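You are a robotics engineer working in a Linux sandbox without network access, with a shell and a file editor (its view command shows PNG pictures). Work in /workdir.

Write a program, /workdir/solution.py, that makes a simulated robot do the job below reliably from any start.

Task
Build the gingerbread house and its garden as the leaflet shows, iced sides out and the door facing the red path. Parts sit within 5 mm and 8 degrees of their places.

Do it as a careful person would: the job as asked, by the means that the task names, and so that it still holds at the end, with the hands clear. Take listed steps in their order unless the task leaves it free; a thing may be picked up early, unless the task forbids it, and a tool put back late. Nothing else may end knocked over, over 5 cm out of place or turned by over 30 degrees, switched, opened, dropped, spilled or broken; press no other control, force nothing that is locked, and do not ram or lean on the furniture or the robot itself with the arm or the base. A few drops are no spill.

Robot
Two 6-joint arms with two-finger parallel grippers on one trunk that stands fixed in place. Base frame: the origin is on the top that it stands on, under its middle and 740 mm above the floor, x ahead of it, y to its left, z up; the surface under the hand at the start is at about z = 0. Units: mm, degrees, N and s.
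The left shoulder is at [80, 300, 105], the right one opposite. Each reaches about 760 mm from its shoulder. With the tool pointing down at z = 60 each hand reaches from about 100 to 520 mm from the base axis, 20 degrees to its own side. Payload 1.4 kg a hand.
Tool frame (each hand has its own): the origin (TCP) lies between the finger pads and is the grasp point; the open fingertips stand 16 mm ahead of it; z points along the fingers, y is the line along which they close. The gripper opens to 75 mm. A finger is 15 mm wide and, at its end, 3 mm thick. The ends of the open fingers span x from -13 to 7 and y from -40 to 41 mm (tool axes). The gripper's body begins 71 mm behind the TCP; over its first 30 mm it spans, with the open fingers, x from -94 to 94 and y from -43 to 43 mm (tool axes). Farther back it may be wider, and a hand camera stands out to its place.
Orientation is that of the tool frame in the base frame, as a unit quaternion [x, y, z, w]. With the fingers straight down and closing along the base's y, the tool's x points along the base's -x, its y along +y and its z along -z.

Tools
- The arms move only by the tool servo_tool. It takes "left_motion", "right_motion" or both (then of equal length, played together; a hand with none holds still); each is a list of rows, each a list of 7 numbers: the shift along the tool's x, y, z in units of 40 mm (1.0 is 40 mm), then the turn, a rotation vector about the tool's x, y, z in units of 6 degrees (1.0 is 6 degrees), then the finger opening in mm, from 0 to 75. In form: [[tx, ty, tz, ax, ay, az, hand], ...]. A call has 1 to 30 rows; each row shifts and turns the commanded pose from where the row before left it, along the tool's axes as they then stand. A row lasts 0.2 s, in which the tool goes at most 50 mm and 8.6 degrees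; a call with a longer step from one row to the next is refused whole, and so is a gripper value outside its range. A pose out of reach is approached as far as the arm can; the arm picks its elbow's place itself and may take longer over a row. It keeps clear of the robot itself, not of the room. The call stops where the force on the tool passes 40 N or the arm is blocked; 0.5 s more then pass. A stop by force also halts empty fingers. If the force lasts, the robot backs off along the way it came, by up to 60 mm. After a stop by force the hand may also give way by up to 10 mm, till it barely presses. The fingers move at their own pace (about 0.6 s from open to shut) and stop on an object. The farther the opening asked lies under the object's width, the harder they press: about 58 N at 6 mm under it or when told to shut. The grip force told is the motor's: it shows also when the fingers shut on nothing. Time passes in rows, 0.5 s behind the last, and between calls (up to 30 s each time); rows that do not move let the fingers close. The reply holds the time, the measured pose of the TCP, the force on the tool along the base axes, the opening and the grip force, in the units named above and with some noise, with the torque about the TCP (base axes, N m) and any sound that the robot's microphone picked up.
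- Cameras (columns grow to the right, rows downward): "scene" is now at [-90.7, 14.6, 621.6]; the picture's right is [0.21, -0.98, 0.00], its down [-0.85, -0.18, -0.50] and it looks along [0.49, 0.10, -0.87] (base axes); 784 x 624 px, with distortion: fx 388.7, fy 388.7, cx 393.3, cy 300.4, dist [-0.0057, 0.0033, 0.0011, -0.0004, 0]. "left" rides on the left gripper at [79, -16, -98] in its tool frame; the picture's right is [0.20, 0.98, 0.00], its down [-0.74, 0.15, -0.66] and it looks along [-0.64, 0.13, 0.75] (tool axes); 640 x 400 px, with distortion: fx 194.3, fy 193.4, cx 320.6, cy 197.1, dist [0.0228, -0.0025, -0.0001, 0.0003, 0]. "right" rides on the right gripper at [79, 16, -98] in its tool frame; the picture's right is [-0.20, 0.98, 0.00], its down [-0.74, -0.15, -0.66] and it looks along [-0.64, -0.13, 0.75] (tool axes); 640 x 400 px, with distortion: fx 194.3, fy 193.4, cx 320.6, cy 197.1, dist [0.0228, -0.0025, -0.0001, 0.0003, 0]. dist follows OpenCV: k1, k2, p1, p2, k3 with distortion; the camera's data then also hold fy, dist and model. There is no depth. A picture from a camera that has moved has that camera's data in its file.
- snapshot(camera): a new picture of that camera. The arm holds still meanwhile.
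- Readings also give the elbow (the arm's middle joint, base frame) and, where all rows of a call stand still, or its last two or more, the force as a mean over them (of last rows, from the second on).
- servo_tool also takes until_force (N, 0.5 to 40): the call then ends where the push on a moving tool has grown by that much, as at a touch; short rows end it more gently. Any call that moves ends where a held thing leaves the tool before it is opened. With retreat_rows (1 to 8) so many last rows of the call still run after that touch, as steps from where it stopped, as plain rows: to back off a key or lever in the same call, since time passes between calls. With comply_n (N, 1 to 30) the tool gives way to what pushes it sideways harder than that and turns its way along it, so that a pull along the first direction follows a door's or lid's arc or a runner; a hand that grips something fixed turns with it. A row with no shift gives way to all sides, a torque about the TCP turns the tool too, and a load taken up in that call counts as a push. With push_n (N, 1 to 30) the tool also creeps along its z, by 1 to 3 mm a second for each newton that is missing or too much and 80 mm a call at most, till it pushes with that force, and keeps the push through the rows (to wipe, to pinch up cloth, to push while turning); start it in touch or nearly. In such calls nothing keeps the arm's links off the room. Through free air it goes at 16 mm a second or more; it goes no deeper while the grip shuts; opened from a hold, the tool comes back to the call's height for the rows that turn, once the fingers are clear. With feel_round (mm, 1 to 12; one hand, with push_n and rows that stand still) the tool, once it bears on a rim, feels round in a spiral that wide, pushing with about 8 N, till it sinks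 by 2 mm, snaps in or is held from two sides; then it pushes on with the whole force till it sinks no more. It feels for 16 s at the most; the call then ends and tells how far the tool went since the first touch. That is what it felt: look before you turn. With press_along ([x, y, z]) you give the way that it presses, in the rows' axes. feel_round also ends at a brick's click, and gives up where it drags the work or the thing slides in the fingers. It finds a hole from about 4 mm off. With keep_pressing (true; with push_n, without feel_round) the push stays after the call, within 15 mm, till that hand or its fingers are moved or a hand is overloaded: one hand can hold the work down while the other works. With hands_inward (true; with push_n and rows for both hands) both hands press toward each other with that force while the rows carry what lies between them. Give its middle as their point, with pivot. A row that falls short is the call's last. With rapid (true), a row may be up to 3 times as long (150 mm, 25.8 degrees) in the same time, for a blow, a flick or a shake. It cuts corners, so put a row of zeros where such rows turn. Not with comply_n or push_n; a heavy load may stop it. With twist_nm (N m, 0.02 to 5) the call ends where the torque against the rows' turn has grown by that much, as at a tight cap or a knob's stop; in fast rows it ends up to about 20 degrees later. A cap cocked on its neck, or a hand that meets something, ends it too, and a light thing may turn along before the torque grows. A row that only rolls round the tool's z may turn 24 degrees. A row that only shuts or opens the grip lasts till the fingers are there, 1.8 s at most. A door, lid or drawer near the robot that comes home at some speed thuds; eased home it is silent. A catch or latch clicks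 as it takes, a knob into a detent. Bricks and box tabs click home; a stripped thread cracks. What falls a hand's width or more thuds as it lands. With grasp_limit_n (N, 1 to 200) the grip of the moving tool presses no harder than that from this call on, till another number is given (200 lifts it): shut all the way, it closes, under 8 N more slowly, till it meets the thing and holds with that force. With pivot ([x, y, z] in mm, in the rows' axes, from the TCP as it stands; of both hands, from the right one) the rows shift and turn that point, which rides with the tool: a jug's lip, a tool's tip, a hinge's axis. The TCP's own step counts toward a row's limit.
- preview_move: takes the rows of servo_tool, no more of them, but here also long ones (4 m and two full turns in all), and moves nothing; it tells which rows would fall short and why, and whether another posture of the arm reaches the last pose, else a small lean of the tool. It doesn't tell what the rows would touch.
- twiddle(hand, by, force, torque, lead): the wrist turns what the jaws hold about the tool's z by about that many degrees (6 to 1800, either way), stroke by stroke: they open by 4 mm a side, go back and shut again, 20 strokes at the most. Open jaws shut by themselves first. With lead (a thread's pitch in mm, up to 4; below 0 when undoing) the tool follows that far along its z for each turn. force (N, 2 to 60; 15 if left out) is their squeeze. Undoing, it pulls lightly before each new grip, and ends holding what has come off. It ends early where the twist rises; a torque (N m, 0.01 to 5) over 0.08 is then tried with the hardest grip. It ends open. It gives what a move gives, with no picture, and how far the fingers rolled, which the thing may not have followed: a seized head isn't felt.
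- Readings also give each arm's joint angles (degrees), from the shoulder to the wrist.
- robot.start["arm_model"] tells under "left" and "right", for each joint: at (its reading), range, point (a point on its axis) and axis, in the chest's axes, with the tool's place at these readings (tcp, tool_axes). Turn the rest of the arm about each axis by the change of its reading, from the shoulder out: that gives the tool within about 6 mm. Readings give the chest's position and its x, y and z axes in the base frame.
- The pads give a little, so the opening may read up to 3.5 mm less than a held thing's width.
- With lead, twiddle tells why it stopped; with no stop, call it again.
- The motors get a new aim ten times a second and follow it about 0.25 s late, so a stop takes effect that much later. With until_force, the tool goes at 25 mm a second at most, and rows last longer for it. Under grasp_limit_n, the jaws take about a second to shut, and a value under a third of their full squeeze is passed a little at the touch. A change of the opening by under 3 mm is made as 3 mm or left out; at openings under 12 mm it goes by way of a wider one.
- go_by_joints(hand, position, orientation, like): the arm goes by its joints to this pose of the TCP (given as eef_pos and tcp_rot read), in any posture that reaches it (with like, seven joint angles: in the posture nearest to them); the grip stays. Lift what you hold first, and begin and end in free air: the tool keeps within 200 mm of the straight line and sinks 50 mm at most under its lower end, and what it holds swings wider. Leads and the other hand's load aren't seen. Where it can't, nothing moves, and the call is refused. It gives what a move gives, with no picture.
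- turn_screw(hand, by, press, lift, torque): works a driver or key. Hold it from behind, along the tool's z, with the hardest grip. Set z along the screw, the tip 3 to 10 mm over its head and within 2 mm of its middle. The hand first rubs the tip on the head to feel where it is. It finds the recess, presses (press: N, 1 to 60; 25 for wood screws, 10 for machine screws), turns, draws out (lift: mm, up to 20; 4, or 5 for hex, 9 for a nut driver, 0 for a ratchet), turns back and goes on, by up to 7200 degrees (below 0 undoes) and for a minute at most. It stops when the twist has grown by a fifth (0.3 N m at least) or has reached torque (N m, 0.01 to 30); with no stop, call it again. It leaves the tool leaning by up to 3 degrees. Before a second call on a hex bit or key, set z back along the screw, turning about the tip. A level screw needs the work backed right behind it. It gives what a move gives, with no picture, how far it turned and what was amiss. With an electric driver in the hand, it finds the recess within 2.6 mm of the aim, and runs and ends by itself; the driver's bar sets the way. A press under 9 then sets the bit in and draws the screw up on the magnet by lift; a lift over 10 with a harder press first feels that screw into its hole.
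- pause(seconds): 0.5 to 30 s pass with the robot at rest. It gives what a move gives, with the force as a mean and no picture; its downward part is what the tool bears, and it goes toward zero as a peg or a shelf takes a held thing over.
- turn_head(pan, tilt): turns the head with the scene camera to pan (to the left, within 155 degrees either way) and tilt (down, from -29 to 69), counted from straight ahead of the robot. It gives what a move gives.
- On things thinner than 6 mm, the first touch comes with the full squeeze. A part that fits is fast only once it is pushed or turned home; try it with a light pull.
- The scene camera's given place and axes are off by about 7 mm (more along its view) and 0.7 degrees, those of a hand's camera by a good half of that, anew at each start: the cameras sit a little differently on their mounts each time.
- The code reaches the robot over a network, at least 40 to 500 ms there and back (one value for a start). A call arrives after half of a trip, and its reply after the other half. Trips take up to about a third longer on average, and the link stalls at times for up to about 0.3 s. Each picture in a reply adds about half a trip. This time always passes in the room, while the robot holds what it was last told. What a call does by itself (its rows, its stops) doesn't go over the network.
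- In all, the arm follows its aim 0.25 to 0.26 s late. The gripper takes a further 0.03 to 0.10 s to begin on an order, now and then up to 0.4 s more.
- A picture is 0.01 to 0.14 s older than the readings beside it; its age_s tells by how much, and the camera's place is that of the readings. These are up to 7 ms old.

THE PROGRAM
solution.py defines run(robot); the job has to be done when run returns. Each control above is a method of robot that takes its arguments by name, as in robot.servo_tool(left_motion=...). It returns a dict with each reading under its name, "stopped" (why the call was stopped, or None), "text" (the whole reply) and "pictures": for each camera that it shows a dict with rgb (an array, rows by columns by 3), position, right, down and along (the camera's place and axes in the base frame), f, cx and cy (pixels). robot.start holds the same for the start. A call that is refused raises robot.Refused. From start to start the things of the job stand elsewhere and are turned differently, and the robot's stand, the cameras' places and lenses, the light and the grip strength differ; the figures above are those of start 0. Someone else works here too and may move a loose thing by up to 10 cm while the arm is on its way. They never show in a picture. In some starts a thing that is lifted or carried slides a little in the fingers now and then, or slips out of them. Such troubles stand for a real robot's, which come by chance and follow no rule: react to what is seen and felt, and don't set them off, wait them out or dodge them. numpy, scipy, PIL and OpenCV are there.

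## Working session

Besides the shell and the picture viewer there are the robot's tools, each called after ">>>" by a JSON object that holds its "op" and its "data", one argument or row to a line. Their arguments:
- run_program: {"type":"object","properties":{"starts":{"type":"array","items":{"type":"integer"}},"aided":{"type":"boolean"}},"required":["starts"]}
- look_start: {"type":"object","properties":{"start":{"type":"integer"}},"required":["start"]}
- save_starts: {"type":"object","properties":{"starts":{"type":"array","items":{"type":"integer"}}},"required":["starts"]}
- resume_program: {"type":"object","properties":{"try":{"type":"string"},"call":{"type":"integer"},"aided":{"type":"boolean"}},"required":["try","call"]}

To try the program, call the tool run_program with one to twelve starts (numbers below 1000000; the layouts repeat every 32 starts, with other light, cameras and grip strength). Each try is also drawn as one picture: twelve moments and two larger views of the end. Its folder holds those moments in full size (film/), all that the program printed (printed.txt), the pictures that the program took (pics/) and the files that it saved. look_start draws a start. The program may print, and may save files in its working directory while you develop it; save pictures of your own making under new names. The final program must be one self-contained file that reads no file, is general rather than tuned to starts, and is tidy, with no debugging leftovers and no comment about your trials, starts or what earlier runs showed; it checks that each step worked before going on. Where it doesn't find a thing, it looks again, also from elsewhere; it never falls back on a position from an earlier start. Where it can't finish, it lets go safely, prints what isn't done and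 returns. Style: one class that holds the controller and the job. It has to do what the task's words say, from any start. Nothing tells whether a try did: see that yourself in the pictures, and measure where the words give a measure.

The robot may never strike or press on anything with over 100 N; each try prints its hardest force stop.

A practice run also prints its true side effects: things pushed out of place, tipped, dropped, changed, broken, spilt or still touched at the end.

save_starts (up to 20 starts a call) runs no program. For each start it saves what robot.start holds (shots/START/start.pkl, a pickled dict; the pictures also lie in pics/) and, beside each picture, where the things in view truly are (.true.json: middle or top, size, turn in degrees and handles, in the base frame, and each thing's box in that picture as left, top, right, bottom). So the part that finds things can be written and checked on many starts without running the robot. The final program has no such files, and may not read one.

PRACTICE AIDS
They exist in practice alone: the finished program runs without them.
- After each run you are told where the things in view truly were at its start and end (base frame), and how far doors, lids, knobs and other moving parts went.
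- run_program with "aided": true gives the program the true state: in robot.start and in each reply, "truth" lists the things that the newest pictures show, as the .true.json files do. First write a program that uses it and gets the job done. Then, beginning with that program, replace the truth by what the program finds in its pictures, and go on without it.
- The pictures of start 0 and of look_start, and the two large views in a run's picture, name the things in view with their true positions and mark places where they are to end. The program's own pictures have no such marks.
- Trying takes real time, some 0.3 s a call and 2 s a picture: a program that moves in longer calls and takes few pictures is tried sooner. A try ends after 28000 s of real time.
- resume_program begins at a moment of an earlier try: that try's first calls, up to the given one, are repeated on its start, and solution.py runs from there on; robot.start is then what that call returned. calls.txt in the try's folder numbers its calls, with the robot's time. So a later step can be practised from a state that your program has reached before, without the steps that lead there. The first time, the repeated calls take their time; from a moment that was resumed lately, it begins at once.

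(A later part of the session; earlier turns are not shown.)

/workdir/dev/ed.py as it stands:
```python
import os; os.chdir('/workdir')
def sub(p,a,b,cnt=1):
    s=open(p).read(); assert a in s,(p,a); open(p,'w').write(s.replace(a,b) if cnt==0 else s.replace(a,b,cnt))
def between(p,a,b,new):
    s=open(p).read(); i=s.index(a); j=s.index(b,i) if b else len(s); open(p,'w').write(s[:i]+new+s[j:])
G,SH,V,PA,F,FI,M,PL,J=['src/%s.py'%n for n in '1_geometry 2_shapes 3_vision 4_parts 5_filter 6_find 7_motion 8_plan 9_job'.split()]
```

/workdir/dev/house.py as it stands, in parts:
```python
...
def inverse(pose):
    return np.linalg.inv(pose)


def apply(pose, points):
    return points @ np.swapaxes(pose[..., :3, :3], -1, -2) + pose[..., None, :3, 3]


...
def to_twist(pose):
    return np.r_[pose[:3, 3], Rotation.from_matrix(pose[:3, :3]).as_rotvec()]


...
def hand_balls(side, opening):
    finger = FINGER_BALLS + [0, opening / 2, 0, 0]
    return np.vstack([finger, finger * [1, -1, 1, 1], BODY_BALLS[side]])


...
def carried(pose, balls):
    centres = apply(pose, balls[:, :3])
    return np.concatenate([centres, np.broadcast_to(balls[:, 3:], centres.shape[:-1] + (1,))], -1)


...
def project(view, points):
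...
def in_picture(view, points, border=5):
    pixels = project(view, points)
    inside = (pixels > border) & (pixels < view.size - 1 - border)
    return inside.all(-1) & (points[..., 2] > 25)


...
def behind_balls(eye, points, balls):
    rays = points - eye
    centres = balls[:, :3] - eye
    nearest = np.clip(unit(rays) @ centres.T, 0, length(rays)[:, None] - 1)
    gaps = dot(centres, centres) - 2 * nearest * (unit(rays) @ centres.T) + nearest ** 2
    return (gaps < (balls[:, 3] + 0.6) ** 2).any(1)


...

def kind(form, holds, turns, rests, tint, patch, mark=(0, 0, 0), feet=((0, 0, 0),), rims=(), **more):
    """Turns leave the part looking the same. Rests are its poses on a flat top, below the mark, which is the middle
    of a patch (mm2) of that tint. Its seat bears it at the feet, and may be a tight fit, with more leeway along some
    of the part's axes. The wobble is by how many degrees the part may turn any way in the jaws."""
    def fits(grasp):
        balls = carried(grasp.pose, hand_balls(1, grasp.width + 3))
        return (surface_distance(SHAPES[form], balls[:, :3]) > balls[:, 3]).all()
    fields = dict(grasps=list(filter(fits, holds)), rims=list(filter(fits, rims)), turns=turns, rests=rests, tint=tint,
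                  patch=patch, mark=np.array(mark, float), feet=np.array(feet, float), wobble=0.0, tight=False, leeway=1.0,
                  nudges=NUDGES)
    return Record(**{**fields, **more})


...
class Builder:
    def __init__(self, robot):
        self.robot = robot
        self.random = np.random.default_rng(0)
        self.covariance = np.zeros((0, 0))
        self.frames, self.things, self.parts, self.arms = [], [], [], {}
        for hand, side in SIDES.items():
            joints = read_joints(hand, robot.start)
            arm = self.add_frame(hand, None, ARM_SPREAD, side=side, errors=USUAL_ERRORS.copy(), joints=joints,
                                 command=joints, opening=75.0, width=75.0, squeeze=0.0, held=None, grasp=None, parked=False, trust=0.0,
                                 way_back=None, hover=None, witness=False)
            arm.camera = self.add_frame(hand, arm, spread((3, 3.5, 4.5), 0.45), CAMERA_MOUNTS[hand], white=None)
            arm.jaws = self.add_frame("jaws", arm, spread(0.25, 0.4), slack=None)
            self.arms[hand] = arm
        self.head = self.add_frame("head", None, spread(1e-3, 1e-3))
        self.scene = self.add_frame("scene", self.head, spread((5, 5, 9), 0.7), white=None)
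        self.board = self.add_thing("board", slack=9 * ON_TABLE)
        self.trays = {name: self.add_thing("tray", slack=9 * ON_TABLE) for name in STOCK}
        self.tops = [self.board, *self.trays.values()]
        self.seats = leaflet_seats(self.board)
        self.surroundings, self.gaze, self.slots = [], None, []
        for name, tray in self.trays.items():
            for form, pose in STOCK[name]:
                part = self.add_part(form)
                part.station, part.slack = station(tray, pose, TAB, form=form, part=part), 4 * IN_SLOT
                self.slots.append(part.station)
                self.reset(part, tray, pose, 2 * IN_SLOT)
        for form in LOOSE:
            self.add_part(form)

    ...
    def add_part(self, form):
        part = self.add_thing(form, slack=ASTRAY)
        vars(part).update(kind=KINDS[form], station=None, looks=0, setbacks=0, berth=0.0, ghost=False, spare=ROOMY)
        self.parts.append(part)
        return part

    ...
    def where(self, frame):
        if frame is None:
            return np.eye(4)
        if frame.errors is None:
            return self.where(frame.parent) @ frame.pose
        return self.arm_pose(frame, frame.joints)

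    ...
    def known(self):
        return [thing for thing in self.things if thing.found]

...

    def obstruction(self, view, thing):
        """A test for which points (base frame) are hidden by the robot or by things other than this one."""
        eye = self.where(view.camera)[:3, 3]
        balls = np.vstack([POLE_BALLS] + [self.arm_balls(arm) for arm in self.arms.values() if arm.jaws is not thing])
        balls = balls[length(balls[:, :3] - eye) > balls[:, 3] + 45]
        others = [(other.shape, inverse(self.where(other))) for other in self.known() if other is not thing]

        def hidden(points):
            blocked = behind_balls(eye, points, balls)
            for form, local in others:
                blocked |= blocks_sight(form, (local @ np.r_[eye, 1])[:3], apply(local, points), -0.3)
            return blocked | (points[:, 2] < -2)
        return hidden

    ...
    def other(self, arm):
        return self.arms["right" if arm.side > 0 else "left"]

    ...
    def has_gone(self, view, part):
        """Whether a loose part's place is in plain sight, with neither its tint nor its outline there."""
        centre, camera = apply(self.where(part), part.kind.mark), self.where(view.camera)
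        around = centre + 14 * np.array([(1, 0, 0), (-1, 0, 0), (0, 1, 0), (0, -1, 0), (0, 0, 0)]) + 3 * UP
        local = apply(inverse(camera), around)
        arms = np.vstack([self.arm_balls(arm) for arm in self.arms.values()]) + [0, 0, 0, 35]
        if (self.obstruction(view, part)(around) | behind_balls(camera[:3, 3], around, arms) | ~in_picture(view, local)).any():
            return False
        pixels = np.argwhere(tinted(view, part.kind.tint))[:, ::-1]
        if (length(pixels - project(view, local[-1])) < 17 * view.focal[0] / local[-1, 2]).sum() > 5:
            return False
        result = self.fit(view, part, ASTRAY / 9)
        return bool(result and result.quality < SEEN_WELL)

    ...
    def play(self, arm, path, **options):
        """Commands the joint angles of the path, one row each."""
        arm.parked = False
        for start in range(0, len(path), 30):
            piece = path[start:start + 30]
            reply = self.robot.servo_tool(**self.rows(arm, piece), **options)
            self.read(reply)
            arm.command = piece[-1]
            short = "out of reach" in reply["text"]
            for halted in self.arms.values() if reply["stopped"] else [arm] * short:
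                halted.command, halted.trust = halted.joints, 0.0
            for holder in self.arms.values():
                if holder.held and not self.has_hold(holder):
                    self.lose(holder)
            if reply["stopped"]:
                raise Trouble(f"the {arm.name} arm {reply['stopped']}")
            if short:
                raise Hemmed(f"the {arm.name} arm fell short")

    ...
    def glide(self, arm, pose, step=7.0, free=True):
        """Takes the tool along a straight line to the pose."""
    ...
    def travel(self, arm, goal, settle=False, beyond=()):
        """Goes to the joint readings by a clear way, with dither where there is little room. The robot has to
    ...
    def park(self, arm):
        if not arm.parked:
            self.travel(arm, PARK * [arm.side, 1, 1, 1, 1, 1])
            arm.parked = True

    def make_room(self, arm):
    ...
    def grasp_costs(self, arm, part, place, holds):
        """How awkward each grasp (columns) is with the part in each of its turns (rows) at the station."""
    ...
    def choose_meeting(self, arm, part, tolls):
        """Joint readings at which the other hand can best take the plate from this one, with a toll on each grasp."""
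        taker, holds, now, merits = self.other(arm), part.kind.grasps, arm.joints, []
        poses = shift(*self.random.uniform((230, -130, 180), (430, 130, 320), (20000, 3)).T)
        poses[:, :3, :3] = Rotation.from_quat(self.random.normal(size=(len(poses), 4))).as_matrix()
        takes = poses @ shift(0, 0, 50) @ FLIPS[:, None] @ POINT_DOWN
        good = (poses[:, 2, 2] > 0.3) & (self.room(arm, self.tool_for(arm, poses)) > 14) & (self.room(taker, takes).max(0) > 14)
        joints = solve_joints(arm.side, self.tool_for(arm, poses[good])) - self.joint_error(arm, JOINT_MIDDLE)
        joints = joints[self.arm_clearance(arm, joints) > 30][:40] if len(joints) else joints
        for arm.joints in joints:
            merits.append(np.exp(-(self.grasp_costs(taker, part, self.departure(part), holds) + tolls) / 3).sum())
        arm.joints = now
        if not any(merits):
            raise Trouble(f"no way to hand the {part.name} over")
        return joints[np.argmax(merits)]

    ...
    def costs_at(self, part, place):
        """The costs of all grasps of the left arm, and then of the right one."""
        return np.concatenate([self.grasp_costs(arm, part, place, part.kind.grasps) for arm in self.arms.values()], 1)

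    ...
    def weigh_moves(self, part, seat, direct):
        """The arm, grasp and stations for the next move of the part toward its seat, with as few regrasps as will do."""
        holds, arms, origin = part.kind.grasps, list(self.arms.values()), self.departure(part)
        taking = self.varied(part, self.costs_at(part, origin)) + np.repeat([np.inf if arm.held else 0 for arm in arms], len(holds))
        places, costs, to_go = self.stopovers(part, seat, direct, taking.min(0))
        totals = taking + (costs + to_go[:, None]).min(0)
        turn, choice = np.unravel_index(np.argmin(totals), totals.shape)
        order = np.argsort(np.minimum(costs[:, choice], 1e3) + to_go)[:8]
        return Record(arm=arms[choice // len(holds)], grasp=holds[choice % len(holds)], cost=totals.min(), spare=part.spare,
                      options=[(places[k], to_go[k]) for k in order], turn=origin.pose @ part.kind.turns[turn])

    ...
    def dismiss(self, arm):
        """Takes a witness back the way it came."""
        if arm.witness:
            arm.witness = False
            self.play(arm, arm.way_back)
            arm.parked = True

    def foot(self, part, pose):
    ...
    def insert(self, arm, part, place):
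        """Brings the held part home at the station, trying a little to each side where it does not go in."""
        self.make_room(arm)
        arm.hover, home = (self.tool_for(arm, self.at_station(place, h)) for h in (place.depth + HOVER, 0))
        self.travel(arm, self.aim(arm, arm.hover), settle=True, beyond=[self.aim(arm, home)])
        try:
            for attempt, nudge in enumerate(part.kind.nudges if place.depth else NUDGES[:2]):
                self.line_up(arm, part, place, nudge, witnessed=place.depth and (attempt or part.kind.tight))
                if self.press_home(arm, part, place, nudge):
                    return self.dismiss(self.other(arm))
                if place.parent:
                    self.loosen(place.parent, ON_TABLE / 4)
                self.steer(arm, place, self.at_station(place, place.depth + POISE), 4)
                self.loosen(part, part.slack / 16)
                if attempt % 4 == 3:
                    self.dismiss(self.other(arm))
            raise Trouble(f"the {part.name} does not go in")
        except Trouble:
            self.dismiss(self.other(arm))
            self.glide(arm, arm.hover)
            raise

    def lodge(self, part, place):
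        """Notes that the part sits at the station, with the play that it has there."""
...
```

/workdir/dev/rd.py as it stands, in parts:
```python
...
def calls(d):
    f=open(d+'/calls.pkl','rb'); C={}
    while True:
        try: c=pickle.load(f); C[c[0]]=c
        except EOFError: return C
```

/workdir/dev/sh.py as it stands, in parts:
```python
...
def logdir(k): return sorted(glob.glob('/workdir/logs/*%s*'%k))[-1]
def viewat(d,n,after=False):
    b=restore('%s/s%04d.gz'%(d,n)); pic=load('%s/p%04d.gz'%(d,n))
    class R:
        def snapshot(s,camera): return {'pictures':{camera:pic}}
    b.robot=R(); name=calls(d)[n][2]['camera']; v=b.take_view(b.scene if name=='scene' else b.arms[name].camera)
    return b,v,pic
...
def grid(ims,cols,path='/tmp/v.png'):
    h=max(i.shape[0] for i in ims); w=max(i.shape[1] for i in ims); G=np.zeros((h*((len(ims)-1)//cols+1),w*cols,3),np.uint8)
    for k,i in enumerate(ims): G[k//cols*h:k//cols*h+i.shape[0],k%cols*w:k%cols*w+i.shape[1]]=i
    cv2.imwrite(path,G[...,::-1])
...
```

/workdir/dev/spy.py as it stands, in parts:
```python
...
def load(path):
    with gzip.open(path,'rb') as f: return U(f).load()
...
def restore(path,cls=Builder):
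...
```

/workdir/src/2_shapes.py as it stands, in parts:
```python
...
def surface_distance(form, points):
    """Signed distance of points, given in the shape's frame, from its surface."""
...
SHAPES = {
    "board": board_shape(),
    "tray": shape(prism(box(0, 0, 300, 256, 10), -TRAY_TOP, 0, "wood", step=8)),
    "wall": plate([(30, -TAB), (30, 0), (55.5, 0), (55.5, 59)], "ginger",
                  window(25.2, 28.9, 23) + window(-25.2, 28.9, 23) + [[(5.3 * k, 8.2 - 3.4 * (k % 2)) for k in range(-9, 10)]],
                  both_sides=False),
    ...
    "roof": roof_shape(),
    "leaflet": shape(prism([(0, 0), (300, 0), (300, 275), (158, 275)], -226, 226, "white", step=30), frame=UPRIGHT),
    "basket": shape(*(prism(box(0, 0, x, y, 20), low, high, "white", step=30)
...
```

```bash
cd /workdir/dev; cat sh.py; cat rd.py; grep -n "snapshot\|see right red" ../logs/*13069/log.txt | cut -c1-60 | head -30; python - <<'EOF'
from rd import *
import glob
names={}
for d in glob.glob('/workdir/logs/*1306[19]')+glob.glob('/workdir/logs/*13077'):
    C=calls(d)
    for n in C:
        t=C[n][3].get('truth') or []; t=t['things'] if isinstance(t,dict) else t
        for x in t:
            if not any(k in x['name'] for k in ('gable','wall','roof','tree','fence','man','stick','lolli','gumdrop')): names[(d[-5:],x['name'])]={k:v for k,v in x.items() if k in('centre','size','yaw','tilt')}
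for k,v in names.items(): print(k,v)
EOF
```

```text
# sh.py logid calls... : pictures with the model overlaid (after-fit state if available)
from rd import *
import glob
from lib import sheet
def logdir(k): return sorted(glob.glob('/workdir/logs/*%s*'%k))[-1]
def viewat(d,n,after=False):
    b=restore('%s/s%04d.gz'%(d,n)); pic=load('%s/p%04d.gz'%(d,n))
    class R:
        def snapshot(s,camera): return {'pictures':{camera:pic}}
    b.robot=R(); name=calls(d)[n][2]['camera']; v=b.take_view(b.scene if name=='scene' else b.arms[name].camera)
    return b,v,pic
def overlay(b,v,pic,things,s=2,crop=None,pts=True):
    im=cv2.resize(np.asarray(pic['rgb'],np.uint8),None,fx=s,fy=s,interpolation=cv2.INTER_CUBIC)
    for t in things if pts else ():
        pose=inverse(b.where(v.camera))@b.where(t); e=b.edges_in_sight(v,t)(pose)
        for p in project(v,apply(pose,e['point'])):
            x,y=np.round((p+.5)*s-.5).astype(int); im[max(y-1,0):y+1,max(x-1,0):x+1]=(0,255,0) if t is not b.board else (0,160,255)
    if crop: x0,y0,x1,y1=crop; im=im[int(y0*s):int(y1*s),int(x0*s):int(x1*s)]
    return im if v.camera is b.scene else im[::-1,::-1]
def grid(ims,cols,path='/tmp/v.png'):
    h=max(i.shape[0] for i in ims); w=max(i.shape[1] for i in ims); G=np.zeros((h*((len(ims)-1)//cols+1),w*cols,3),np.uint8)
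    for k,i in enumerate(ims): G[k//cols*h:k//cols*h+i.shape[0],k%cols*w:k%cols*w+i.shape[1]]=i
    cv2.imwrite(path,G[...,::-1])
if __name__=='__main__':
    d=logdir(sys.argv[1]); ims=[]; opt={a.split('=')[0]:eval(a.split('=')[1]) for a in sys.argv[2:] if '=' in a}
    for n in [int(a) for a in sys.argv[2:] if '=' not in a]:
        b,v,pic=viewat(d,n)
        if opt.get('fit',1):
            for t in [b.board]+[a.held for a in b.arms.values() if a.held]: b.observe(v,t)
        im=np.ascontiguousarray(overlay(b,v,pic,b.known(),opt.get('s',2),opt.get('crop',(200,80,440,260)),opt.get('pts',1))); cv2.putText(im,str(n),(4,16),0,.55,(255,255,0),2); ims.append(im)
    grid(ims,opt.get('cols',2))
from spy import *
def calls(d):
    f=open(d+'/calls.pkl','rb'); C={}
    while True:
        try: c=pickle.load(f); C[c[0]]=c
        except EOFError: return C
475:   364 see right red lollipop True ['n94 q0.93 e49 b0,-1
478:   367 see right red lollipop True ['n90 q0.91 e46 b0,-0
483:   371 see right red lollipop True ['n78 q0.88 e37 b-0,-
506:   417 see right red lollipop True ['n89 q0.89 e43 b-0,-
509:   420 see right red lollipop True ['n95 q0.92 e49 b0,-1
('13061', 'snow board') {'centre': [320.0, 124.0, 9.0], 'size': [276.0, 212.0, 18.0], 'yaw': -91.0, 'tilt': 0}
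('13061', 'gingerbread house left board') {'centre': [325.0, 419.0, 8.0], 'size': [255.0, 300.0, 16.0], 'yaw': -91.0, 'tilt': 0}
('13061', 'gingerbread house leaflet') {'centre': [600.0, 110.0, 133.0], 'size': [420.0, 193.0, 265.0], 'yaw': -90.0, 'tilt': 0}
('13061', 'gingerbread house right board') {'centre': [345.0, -185.0, 12.0], 'size': [255.0, 300.0, 24.0], 'yaw': -90.0, 'tilt': 0}
('13061', 'blue t-shirt') {'centre': [383.0, -582.0, 35.0]}
('13061', 'folded green t-shirt') {'centre': [91.0, -569.0, 52.0], 'size': [189.0, 229.0, 21.0], 'yaw': -90.0, 'tilt': 0}
('13069', 'snow board') {'centre': [325.0, -210.0, 9.0], 'size': [276.0, 212.0, 18.0], 'yaw': -92.0, 'tilt': 0}
('13069', 'gingerbread house left board') {'centre': [334.0, 85.0, 8.0], 'size': [255.0, 300.0, 16.0], 'yaw': -92.0, 'tilt': 0}
('13069', 'gingerbread house leaflet') {'centre': [600.0, -240.0, 133.0], 'size': [420.0, 193.0, 265.0], 'yaw': -90.0, 'tilt': 0}
('13069', 'gingerbread house right board') {'centre': [345.0, -535.0, 12.0], 'size': [255.0, 300.0, 24.0], 'yaw': -90.0, 'tilt': 0}
('13069', 'washing tub') {'centre': [375.0, -920.0, 30.0], 'size': [230.0, 270.0, 60.0], 'yaw': -90.0, 'tilt': 0}
('13069', 'blue t-shirt') {'centre': [383.0, -932.0, 35.0]}
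('13069', 'folded green t-shirt') {'centre': [91.0, -919.0, 52.0], 'size': [189.0, 229.0, 21.0], 'yaw': -90.0, 'tilt': 0}
('13069', 'folded red t-shirt') {'centre': [100.0, -921.0, 10.0], 'size': [189.0, 229.0, 21.0], 'yaw': -91.0, 'tilt': 0}
('13069', 'folded grey t-shirt') {'centre': [97.0, -925.0, 31.0], 'size': [189.0, 229.0, 21.0], 'yaw': -89.0, 'tilt': 0}
('13077', 'snow board') {'centre': [345.0, 160.0, 9.0], 'size': [276.0, 212.0, 18.0], 'yaw': -90.0, 'tilt': 0}
```

```bash
cd /workdir/dev; python - <<'EOF'
from sh import *
d=logdir('13069'); ims=[]
for n in (356,361,367,372):
    b,v,pic=viewat(d,n); im=np.asarray(pic['rgb'],np.uint8).copy(); im=cv2.resize(im,None,fx=1.3,fy=1.3)
    for form,pose in b.surroundings[:1]:
        P=apply(inverse(b.where(v.camera))@pose,form.edges['point']); P=P[P[:,2]>20]
        for p in project(v,P): cv2.circle(im,tuple((p*1.3).astype(int).clip(-999,9999)),2,(0,255,0),-1)
    ims.append(im[100:620,200:1019] if v.camera is b.scene else im[::-1,::-1])
grid(ims,2)
EOF
awk '$2>930 && $2<1075' ../runs/031_start18/calls.txt | awk '{printf "%s:%s:%s ", $1,int($2),substr($4,1,4)}'; ls ../runs/031_start18/pics | wc -l; ls ../runs/031_start18/pics | grep png | tr '\n' ' ' | cut -c1-1500
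```

```text
389:932:serv 390:935:serv 391:936:prev 392:938:serv 393:939:snap 394:939:snap 395:942:serv 396:942:snap 397:943:snap 398:946:serv 399:946:snap 400:947:snap 401:951:serv 402:954:serv 403:955:snap 404:955:snap 405:958:serv 406:959:serv 407:959:snap 408:960:prev 409:961:serv 410:962:snap 411:963:prev 412:964:serv 413:965:snap 414:966:prev 415:967:serv 416:967:snap 417:968:prev 418:969:serv 419:970:snap 420:971:prev 421:972:serv 422:972:snap 423:975:serv 424:975:snap 425:976:prev 426:977:serv 427:977:snap 428:978:prev 429:979:serv 430:980:snap 431:983:prev 432:985:serv 433:985:snap 434:987:prev 435:988:serv 436:988:snap 437:990:prev 438:991:serv 439:991:snap 440:993:prev 441:994:serv 442:994:snap 443:996:prev 444:997:serv 445:997:snap 446:1016:prev 447:1017:serv 448:1017:snap 449:1030:snap 450:1044:snap 451:1055:snap 452:1056:prev 453:1057:serv 454:1058:prev 455:1059:serv 456:1059:prev 457:1061:serv 458:1062:prev 459:1063:serv 460:1063:snap 461:1064:prev 462:1065:serv 463:1066:prev 464:1067:serv 465:1067:prev 466:1068:prev 467:1069:prev 468:1070:prev 469:1071:serv 470:1071:snap 471:1072:prev 472:1073:serv 473:1074:prev 886
000_left.png 000_right.png 000_scene.png 010_scene.png 011_scene.png 013_scene.png 015_scene.png 019_left.png 023_left.png 027_left.png 030_left.png 035_left.png 039_left.png 043_left.png 050_right.png 054_right.png 058_right.png 061_right.png 065_right.png 069_right.png 072_right.png 075_scene.png 080_scene.png 082_scene.png 084_scene.png 087_left.png 094_right.png 1001_left.png 1005_left.png 1007_left.png 1009_left.png 100_left.png 1011_left.png 1014_left.png 1018_scene.png 1023_right.png 1024_scene.png 1027_right.png 1028_scene.png 1031_right.png 1032_scene.png 1035_right.png 1036_scene.png 1039_right.png 1040_scene.png 1043_right.png 1044_scene.png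 1047_right.png 1048_scene.png 104_left.png 1054_left.png 1057_left.png 1060_left.png 1063_left.png 1065_left.png 1068_left.png 106_scene.png 1072_left.png 1074_left.png 1076_left.png 1078_left.png 1082_left.png 1086_left.png 1087_scene.png 1094_right.png 1096_right.png 109_left.png 1100_right.png 1104_right.png 1106_right.png 1108_right.png 1110_right.png 1114_right.png 1118_right.png 1123_left.png 1124_left.png 1127_left.png 1128_left.png 1129_scene.png 1134_right.png 1135_scene.png 1138_right.png 113_left.png 1141_right.png 1143_right.png 1147_right.png 1151_right.png 1153_right.png 1155_right.png 1157_right.png 1161_scene.png 1164_right.png 1167_right.png 116_left.png 1170_right.png 1176_left.png 1178_left.png 1182_left.png 1186_left.png 1188_left.png 1190_left.png 1192_left.png 1196_scene.png 1199_left.png 1202_left.png 120
```

View /tmp/v.png

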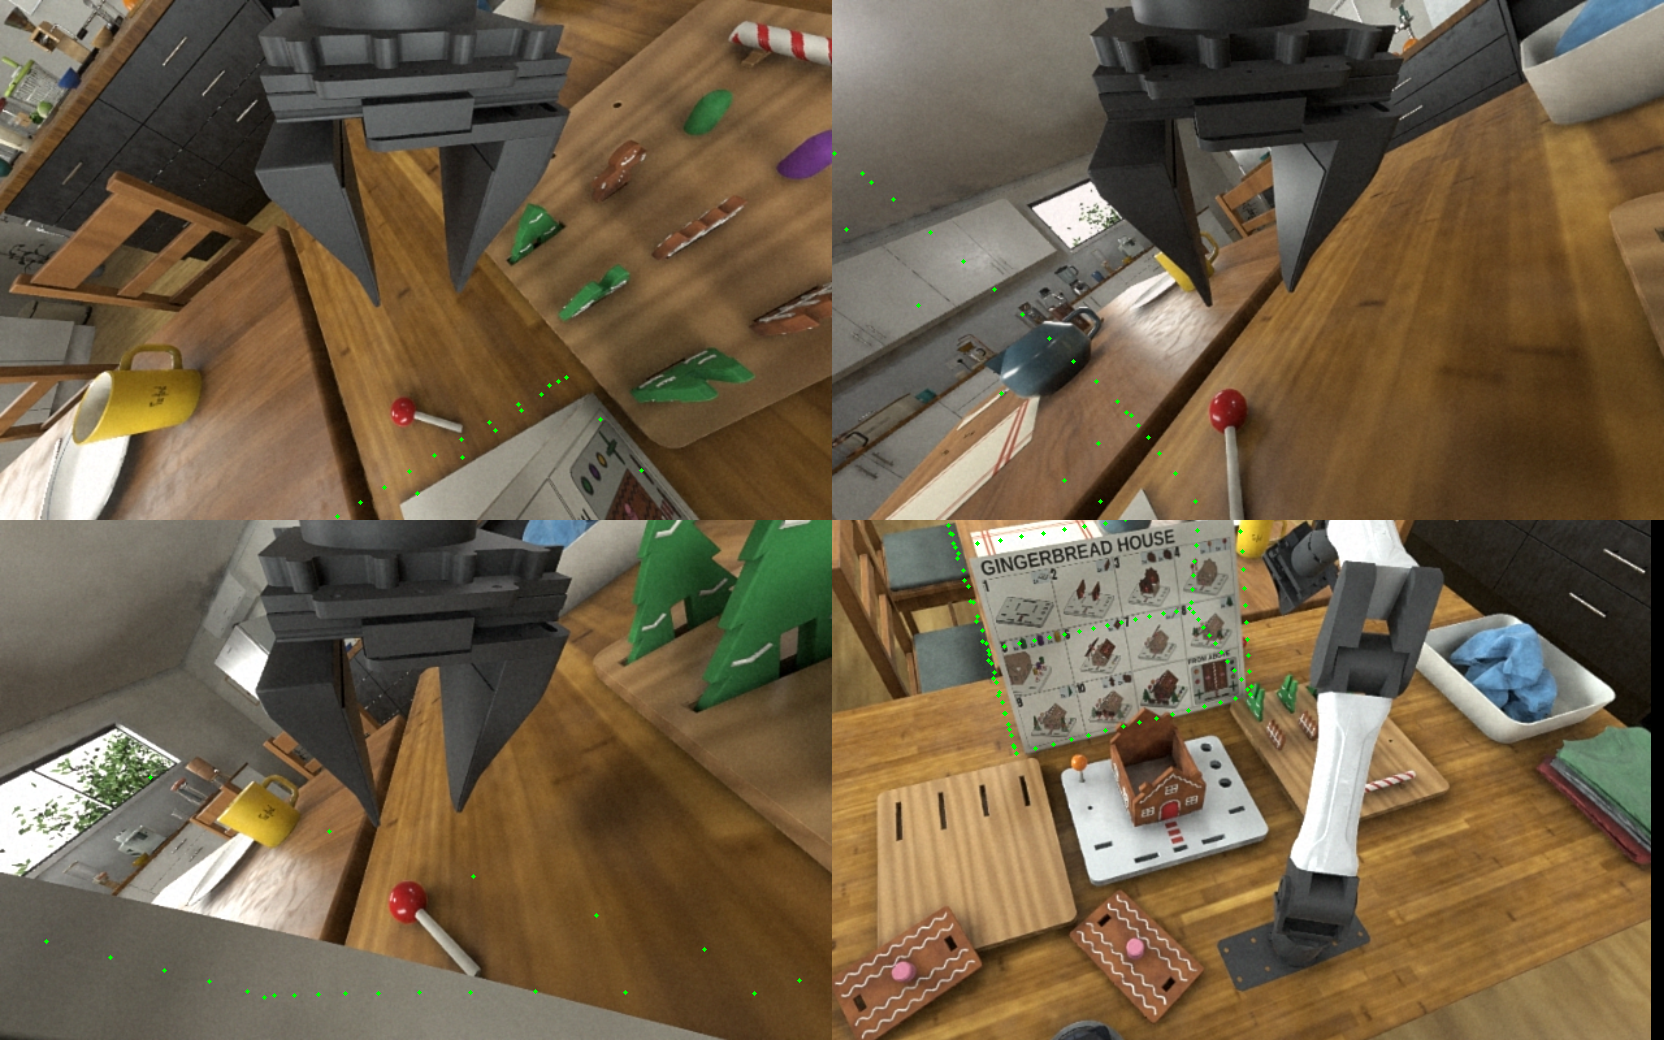

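```bash
cd /workdir; cat > solution.py <<'EOF'
def run(robot):
    print(robot.start["text"][:1800])
EOF
cd dev; python - <<'EOF'
from sh import *
d=logdir('13061')
for f in sorted(glob.glob(d+'/[ms]0*.gz'),key=lambda f:f[-7:])[:150:6]:
    b=restore(f); print(f[-8:-3],[np.r_[b.where(t)[:2,3],to_twist(b.where(t))[5]/DEGREE] for t in b.tops],b.surroundings[0][1][:2,3] if b.surroundings else '')
EOF
grep "found tray" ../logs/*13061/log.txt; grep -c "found tray" ../logs/*/log.txt | cut -d_ -f2 | tr '\n' ' '
```

```text
s0008 [array([0., 0., 0.]), array([0., 0., 0.]), array([0., 0., 0.])] 
s0022 [array([308.2, 109.2,  -1.7]), array([317.5, 405.3,  -1.9]), array([ 329.3, -201.4,   -0.8])] [512.6  88.3]
s0043 [array([305.6, 113.2,  -1.6]), array([316. , 410.2,  -1.8]), array([ 327.2, -197.1,   -0.8])] [512.6  88.3]
s0060 [array([304.2, 114. ,  -2. ]), array([315.9, 411.1,  -2. ]), array([ 324.8, -196.1,   -1. ])] [497.7  96. ]
m0073 [array([304.2, 114. ,  -2. ]), array([316. , 411.1,  -2. ]), array([ 324.8, -196.2,   -1. ])] [497.7  96. ]
s0086 [array([304.2, 113.8,  -2. ]), array([315.9, 410.9,  -2. ]), array([ 324.7, -196.3,   -1. ])] [497.7  96. ]
s0103 [array([304.3, 113.7,  -2. ]), array([316. , 410.7,  -2. ]), array([ 324.7, -196.4,   -1. ])] [497.7  96. ]
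s0117 [array([304.2, 113.7,  -2. ]), array([315.9, 410.8,  -2. ]), array([ 324.7, -196.5,   -1. ])] [497.7  96. ]
s0138 [array([303.7, 113.9,  -2. ]), array([315.1, 410.8,  -2. ]), array([ 324.5, -196.1,   -0.9])] [497.7  96. ]
s0152 [array([303.6, 114. ,  -1.9]), array([315.2, 410.7,  -2. ]), array([ 324.2, -196.2,   -0.9])] [497.7  96. ]
s0168 [array([303.6, 114. ,  -2. ]), array([315.2, 410.7,  -2. ]), array([ 324.2, -196.2,   -0.9])] [497.7  96. ]
s0187 [array([302.7, 114.8,  -2. ]), array([314.9, 410.7,  -2. ]), array([ 324.1, -196.1,   -0.9])] [497.7  96. ]
s0200 [array([302.5, 114.9,  -1.9]), array([315.5, 411.2,  -2. ]), array([ 324. , -196.1,   -0.9])] [497.7  96. ]
s0215 [array([302.6, 114.6,  -1.9]), array([315.3, 411.1,  -2. ]), array([ 324. , -196.2,   -0.9])] [497.7  96. ]
s0230 [array([302.6, 114.5,  -1.9]), array([315.9, 411. ,  -2.4]), array([ 323.9, -196.3,   -0.9])] [497.7  96. ]
s0244 [array([302.6, 114.3,  -1.9]), array([316. , 411. ,  -2.4]), array([ 323.9, -196.3,   -0.9])] [497.7  96. ]
s0261 [array([302.7, 114.3,  -1.8]), array([316.2, 410.6,  -2.2]), array([ 324. , -196.4,   -0.9])] [497.7  96. ]
s0278 [array([302.7, 114.3,  -1.8]), array([316.2, 410.6,  -2.2]), array([ 324. , -196.4,   -0.9])] [497.7  96. ]
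s0298 [array([302.4, 114.4,  -1.8]), array([316. , 410.6,  -2.2]), array([ 323.6, -196.3,   -0.9])] [497.7  96. ]
m0310 [array([302.4, 114.4,  -1.8]), array([316. , 410.6,  -2.2]), array([ 323.6, -196.3,   -0.9])] [497.7  96. ]
s0328 [array([302.5, 114.3,  -1.8]), array([316.1, 410.5,  -2.2]), array([ 323.7, -196.5,   -0.9])] [497.7  96. ]
s0342 [array([302.3, 114.2,  -1.9]), array([315.9, 410.5,  -2.2]), array([ 323.6, -196.4,   -0.9])] [497.7  96. ]
s0356 [array([302.4, 113.9,  -1.9]), array([316. , 410.4,  -2.2]), array([ 323.5, -196.5,   -1. ])] [497.7  96. ]
s0373 [array([302.5, 114.1,  -2. ]), array([316.1, 410.5,  -2.2]), array([ 323.5, -196.4,   -1. ])] [497.7  96. ]
s0390 [array([303. , 111.9,  -2. ]), array([315.9, 410.7,  -2.2]), array([ 323.5, -196.6,   -1. ])] [497.7  96. ]
   8 found tray scene [ 340.6 -201.7   43. ]
   8 found tray scene [329.1 402.2  65.5]
10312/log.txt:2 10320/log.txt:2 10328/log.txt:2 10336/log.txt:2 10348/log.txt:2 10356/log.txt:2 10364/log.txt:2 10372/log.txt:2 10381/log.txt:2 10389/log.txt:2 11710/log.txt:2 11718/log.txt:2 11726/log.txt:2 11734/log.txt:2 11746/log.txt:2 11754/log.txt:2 11764/log.txt:2 11770/log.txt:2 11778/log.txt:2 11787/log.txt:2 13061/log.txt:2 13069/log.txt:2 13077/log.txt:2 
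```

>>> {"op": "resume_program", "data": {
  "try": "031_start18",
  "call": 409
}}

```text
start 18: the program ran to its end; ended at 962 s after 0 calls; force stops 0; side effects: ginger drop green is still touched; picture: runs/034_start18/film.png
truly, at the start (base frame, mm): snow board middle [320.0, 124.0, 9.0], turned -91.0 degrees; front gable middle [411.0, 512.0, 68.0], turned -1.0 degrees; side wall middle [409.0, 386.0, 40.0], turned -1.0 degrees; roof panel middle [231.0, 262.0, 31.0], turned 140.0 degrees; lower tree half middle [457.0, -89.0, 39.0], turned 0.0 degrees; upper tree half middle [457.0, -217.0, 45.0], turned 0.0 degrees; garden fence middle [381.0, -89.0, 27.0], turned 0.0 degrees; back gable middle [410.0, 450.0, 68.0], turned -1.0 degrees; side wall middle [408.0, 322.0, 40.0], turned -1.0 degrees; roof panel middle [217.0, 504.0, 29.0], turned -90.0 degrees; lower tree half middle [457.0, -153.0, 39.0], turned 0.0 degrees; upper tree half middle [457.0, -281.0, 45.0], turned 0.0 degrees; garden fence middle [381.0, -153.0, 27.0], turned 0.0 degrees; gingerbread man middle [381.0, -217.0, 37.0], turned 0.0 degrees; candy stick middle [235.0, -185.0, 26.0], turned -90.0 degrees; red lollipop middle [111.0, 36.0, 8.0], turned 150.0 degrees
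truly, at the end (base frame, mm): snow board middle [320.0, 124.0, 9.0], turned -91.0 degrees; front gable middle [287.0, 126.0, 70.0], turned -90.0 degrees; side wall middle [348.0, 176.0, 42.0], turned 179.0 degrees; roof panel middle [118.0, -89.0, 13.0], turned 149.0 degrees; lower tree half middle [457.0, -89.0, 39.0], turned 0.0 degrees; upper tree half middle [457.0, -217.0, 45.0], turned 0.0 degrees; garden fence middle [381.0, -89.0, 27.0], turned 0.0 degrees; back gable middle [407.0, 122.0, 70.0], turned 89.0 degrees; side wall middle [347.0, 72.0, 42.0], turned -1.0 degrees; roof panel middle [217.0, 504.0, 29.0], turned -90.0 degrees; garden fence middle [381.0, -153.0, 27.0], turned 0.0 degrees; gingerbread man middle [381.0, -217.0, 37.0], turned 0.0 degrees; candy stick middle [235.0, -185.0, 26.0], turned -90.0 degrees; orange lollipop middle [602.0, -161.0, 8.0], turned 169.0 degrees; yellow gumdrop middle [305.0, -300.0, 31.0], turned 68.0 degrees; purple gumdrop middle [305.0, -153.0, 31.0], turned 0.0 degrees
t: 961.9
left_eef_pos: [264.9, 3.4, 174.6]
left_tcp_rot: [0.825, 0.47, 0.22, 0.222]
left_force: [0.6, 3.5, -1.9]
left_wrist_torque: [-0.06, 0.06, 0.02]
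left_gripper_width: 40.0
left_grip_force: 0.0
left_joint angles: [73.8, 4.7, 0.0, 98.5, 55.5, 120.4, -52.7]
left_elbow: [71.8, 260.0, 367.9]
right_eef_pos: [397.7, 27.6, 47.9]
right_tcp_rot: [0.513, 0.856, 0.06, -0.008]
right_force: [-3.5, -2.9, -2.8]
right_wrist_torque: [0.01, -0.04, -0.02]
right_gripper_width: 16.2
right_grip_force: 10.4
right_joint angles: [37.6, 38.6, 0.0, 71.5, 63.8, 86.6, 99.7]
right_elbow: [206.0, -187.1, 311.1]
right hand out of reach, approached as far as the arm can: row 1 (row 1: the arm would meet the other arm; short by 4.0 mm and 1.0 degrees)
right joints allow a turn about the tool's z of: [10.0, 0.0]
chest position: [0.2, 0.2, 105.1]
chest axes: [[1.0, 0.0, 0.0], [0.0, 1.0, 0.0], [0.0, 0.0, 1.0]]
head pan, tilt: [19.7, 54.2]
```

```bash
cd /workdir; python - <<'EOF'
import json,glob,os
import numpy as np
for f in sorted(glob.glob('runs/031_start18/pics/*.json'),key=lambda f:int(os.path.basename(f).split('_')[0])):
    n=int(os.path.basename(f).split('_')[0])
    if 372<=n<=472 and 'scene' not in f and 'true' not in f:
        j=json.load(open(f)); print(n,os.path.basename(f)[4:9],np.round(j['position']).astype(int),end=' | ')
EOF
echo; awk '$1>=372 && $1<=392' runs/031_start18/calls.txt | awk '{printf "%s:%s:%s ", $1,int($2),substr($4,1,4)}'; cat > solution.py <<'EOF'
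def run(robot):
    print([l for l in robot.start["text"].split("\n") if "pos" in l or "reach" in l or "stop" in l or "joint ang" in l])
EOF
```

```text
372 left. [315 364 102] | 373 right [183  77 289] | 375 left. [309 366  86] | 376 right [183  77 289] | 382 left. [317 368  94] | 386 left. [318 368  79] | 387 right [196  40 271] | 389 left. [316 368  77] | 390 right [196  40 270] | 393 left. [316 368  67] | 394 right [196  40 270] | 396 left. [314 368  63] | 397 right [196  40 270] | 403 left. [315 367 100] | 409 right [ 229 -170  167] | 411 right [ 230 -170  142] | 414 right [ 230 -170  173] | 417 right [372  97 182] | 419 right [370  98 169] | 421 right [370  98 169] | 424 right [371  98 161] | 427 right [371  98 169] | 435 right [371  98 171] | 436 left. [211 142 222] | 438 right [371  96 167] | 439 left. [211 142 222] | 441 right [370  95 167] | 442 left. [211 142 221] | 445 right [370  93 153] | 446 left. [211 142 221] | 
372:896:serv 373:896:snap 374:897:prev 375:902:serv 376:902:snap 377:906:serv 378:906:snap 379:909:serv 380:909:snap 381:913:serv 382:916:serv 383:917:snap 384:920:serv 385:921:snap 386:924:serv 387:925:prev 388:925:prev 389:932:serv 390:935:serv 391:936:prev 392:938:serv 
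```

>>> {"op": "resume_program", "data": {
  "try": "031_start18",
  "call": 406
}}

```text
start 18: the program ran to its end; ended at 960 s after 0 calls; force stops 0; side effects: ginger drop green is still touched; picture: runs/035_start18/film.png
truly, at the start (base frame, mm): snow board middle [320.0, 124.0, 9.0], turned -91.0 degrees; front gable middle [411.0, 512.0, 68.0], turned -1.0 degrees; side wall middle [409.0, 386.0, 40.0], turned -1.0 degrees; roof panel middle [231.0, 262.0, 31.0], turned 140.0 degrees; lower tree half middle [457.0, -89.0, 39.0], turned 0.0 degrees; upper tree half middle [457.0, -217.0, 45.0], turned 0.0 degrees; garden fence middle [381.0, -89.0, 27.0], turned 0.0 degrees; back gable middle [410.0, 450.0, 68.0], turned -1.0 degrees; side wall middle [408.0, 322.0, 40.0], turned -1.0 degrees; roof panel middle [217.0, 504.0, 29.0], turned -90.0 degrees; lower tree half middle [457.0, -153.0, 39.0], turned 0.0 degrees; upper tree half middle [457.0, -281.0, 45.0], turned 0.0 degrees; garden fence middle [381.0, -153.0, 27.0], turned 0.0 degrees; gingerbread man middle [381.0, -217.0, 37.0], turned 0.0 degrees; candy stick middle [235.0, -185.0, 26.0], turned -90.0 degrees; red lollipop middle [111.0, 36.0, 8.0], turned 150.0 degrees
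truly, at the end (base frame, mm): snow board middle [320.0, 124.0, 9.0], turned -91.0 degrees; front gable middle [287.0, 126.0, 70.0], turned -90.0 degrees; side wall middle [348.0, 176.0, 42.0], turned 179.0 degrees; roof panel middle [118.0, -89.0, 13.0], turned 149.0 degrees; lower tree half middle [457.0, -89.0, 39.0], turned 0.0 degrees; upper tree half middle [457.0, -217.0, 45.0], turned 0.0 degrees; garden fence middle [381.0, -89.0, 27.0], turned 0.0 degrees; back gable middle [407.0, 122.0, 70.0], turned 89.0 degrees; side wall middle [347.0, 72.0, 42.0], turned -1.0 degrees; roof panel middle [217.0, 504.0, 29.0], turned -90.0 degrees; garden fence middle [381.0, -153.0, 27.0], turned 0.0 degrees; gingerbread man middle [381.0, -217.0, 37.0], turned 0.0 degrees; candy stick middle [235.0, -185.0, 26.0], turned -90.0 degrees; orange lollipop middle [602.0, -161.0, 8.0], turned 169.0 degrees; yellow gumdrop middle [305.0, -300.0, 31.0], turned 68.0 degrees; purple gumdrop middle [305.0, -153.0, 31.0], turned 0.0 degrees
['left_eef_pos: [265.0, 3.6, 174.4]', 'left_joint angles: [73.8, 4.7, 0.0, 98.5, 55.5, 120.3, -52.7]', 'right_eef_pos: [397.2, 28.1, 47.5]', 'right_joint angles: [37.7, 38.6, 0.0, 71.6, 63.8, 86.6, 99.7]', 'right hand out of reach, approached as far as the arm can: row 1 (row 1: the arm would meet the other arm; short by 4.0 mm and 2.0 degrees)', 'chest position: [0.2, 0.2, 105.1]']
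```

```bash
cd /workdir; cp -r src src_030
cd dev; cat > e3.py <<'EOF'
from ed import *
# parked is what the command says
sub(F, "grasp=None, parked=False, trust=0.0,\n                                 way_back=None,", "grasp=None, trust=0.0,\n                                 way_back=None,")
sub(M, "        arm.parked = False\n        for start", "        for start")
sub(M, """        if not arm.parked:
            self.travel(arm, PARK * [arm.side, 1, 1, 1, 1, 1])
            arm.parked = True
""", """        posture = PARK * [arm.side, 1, 1, 1, 1, 1]
        if np.abs(arm.command - posture).max() > 3:
            self.travel(arm, posture)
""")
sub(J, """            self.play(arm, arm.way_back)
            arm.parked = True
""", """            with contextlib.suppress(Hemmed):
                self.play(arm, arm.way_back)
            self.park(arm)
""")
sub(J, """        except Trouble:
            self.dismiss(self.other(arm))
            self.glide(arm, arm.hover)
            raise
""", """        except Trouble:
            with contextlib.suppress(Hemmed):
                self.dismiss(self.other(arm))
            self.glide(arm, arm.hover)
            raise
""")
# leaflet
sub(SH, "(158, 275)], -226, 226,", "(158, 275)], -213, 213,")
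sub(FI, """        if (self.obstruction(view, part)(around) | behind_balls(camera[:3, 3], around, arms) | ~in_picture(view, local)).any():
            return False
""", """        hidden = self.obstruction(view, part, self.surroundings)(around) | behind_balls(camera[:3, 3], around, arms)
        if (hidden | ~in_picture(view, local)).any():
            return False
""")
sub(F, '''    def obstruction(self, view, thing):
        """A test for which points (base frame) are hidden by the robot or by things other than this one."""''',
'''    def obstruction(self, view, thing, more=()):
        """A test for which points (base frame) are hidden by the robot, other things or more (shape, pose)."""''')
sub(F, """for other in self.known() if other is not thing]

        def hidden""", """for other in self.known() if other is not thing]
        others += [(form, inverse(pose)) for form, pose in more]

        def hidden""")
# finer grasps
sub(PA, '''def kind(form, holds,''', '''def fitting(form, holds):
    """Those of the grasps in which the hand touches the part with its pads alone."""
    hands = (carried(grasp.pose, hand_balls(1, grasp.width + 3)) for grasp in holds)
    return [grasp for grasp, balls in zip(holds, hands) if (surface_distance(SHAPES[form], balls[:, :3]) > balls[:, 3]).all()]


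def kind(form, holds,''')
between(PA, "    def fits(grasp):", "                  patch=patch,", """    fields = dict(grasps=fitting(form, holds), rims=fitting(form, rims), turns=turns, rests=rests, tint=tint,
""")
sub(F, "vars(part).update(kind=KINDS[form], station=None, looks=0, setbacks=0, berth=0.0, ghost=False, spare=ROOMY)",
       "vars(part).update(kind=KINDS[form], grasps=KINDS[form].grasps, station=None, looks=0, setbacks=0, berth=0.0,\n                          ghost=False, spare=ROOMY)")
sub(PL, "self.grasp_costs(arm, part, place, part.kind.grasps) for arm", "self.grasp_costs(arm, part, place, part.grasps) for arm")
sub(PL, "holds, arms, origin = part.kind.grasps,", "holds, arms, origin = part.grasps,")
sub(PL, "taker, holds, now, merits = self.other(arm), part.kind.grasps,", "taker, holds, now, merits = self.other(arm), part.grasps,")
EOF
python e3.py; grep -n "parked\|kind.grasps" ../src/*.py; grep -n "def blocks_sight" -A22 ../src/2_shapes.py; grep -n "def surface_distance" -A22 ../src/2_shapes.py
```

```text
143:def blocks_sight(form, eye, points, depth):
144-    """Which points the shape hides from the eye (all in its frame); the sight line has to run that deep in it."""
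145-    rays = eye - points
146-    reach = length(rays)
147-    rays = rays / reach[:, None] + 1e-9
148-    ends = (np.stack([form.low - 1, form.high + 1])[:, None] - points) / rays
149-    enter, leave = np.maximum(ends.min(0).max(1), 1.8), np.minimum(ends.max(0).min(1), reach)
150-    crossing = np.flatnonzero(enter < leave)
151-    hidden = np.zeros(len(points), bool)
152-    if len(crossing):
153-        ranges = np.linspace(enter[crossing], leave[crossing], 14)
154-        hidden[crossing] = surface_distance(form, points[crossing] + ranges[..., None] * rays[crossing]).min(0) < -depth
155-    return hidden
156-
157-
158-def window(x, z, size):
159-    h = size / 2
160-    return [[(x + k, z - h), (x + k, z + h)] for k in (-h, 0, h)] + [[(x - h, z + k), (x + h, z + k)] for k in (-h, 0, h)]
161-
162-
163-def plate(half, colour, lines=(), both_sides=True):
164-    """A biscuit standing in the x-z plane with its shoulders at z = 0; its iced side looks along -y."""
165-    iced = [icing(lines, z) for z in ((3.3, -3.3) if both_sides else (3.3,)) if len(lines)]
126:def surface_distance(form, points):
127-    """Signed distance of points, given in the shape's frame, from its surface."""
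128-    nearest = np.full(points.shape[:-1], np.inf)
129-    for solid in form.solids:
130-        local = apply(solid.frame, points)
131-        flat = local[..., :2] if solid.span else np.stack([length(local[..., :2]), local[..., 2]], -1)
132-        cells = (flat - solid.corner) / CELL
133-        inner = np.clip(cells, 0, np.array(solid.field.shape[::-1]) - 1)
134-        index = (inner + 0.5).astype(int)
135-        distance = solid.field[index[..., 1], index[..., 0]] + length(cells - inner) * CELL
136-        if solid.span:
137-            beyond = np.maximum(solid.span[0] - local[..., 2], local[..., 2] - solid.span[1])
138-            distance = np.where((distance > 0) & (beyond > 0), np.hypot(distance, beyond), np.maximum(distance, beyond))
139-        nearest = np.minimum(nearest, distance)
140-    return nearest
141-
142-
143-def blocks_sight(form, eye, points, depth):
144-    """Which points the shape hides from the eye (all in its frame); the sight line has to run that deep in it."""
145-    rays = eye - points
146-    reach = length(rays)
147-    rays = rays / reach[:, None] + 1e-9
148-    ends = (np.stack([form.low - 1, form.high + 1])[:, None] - points) / rays
```

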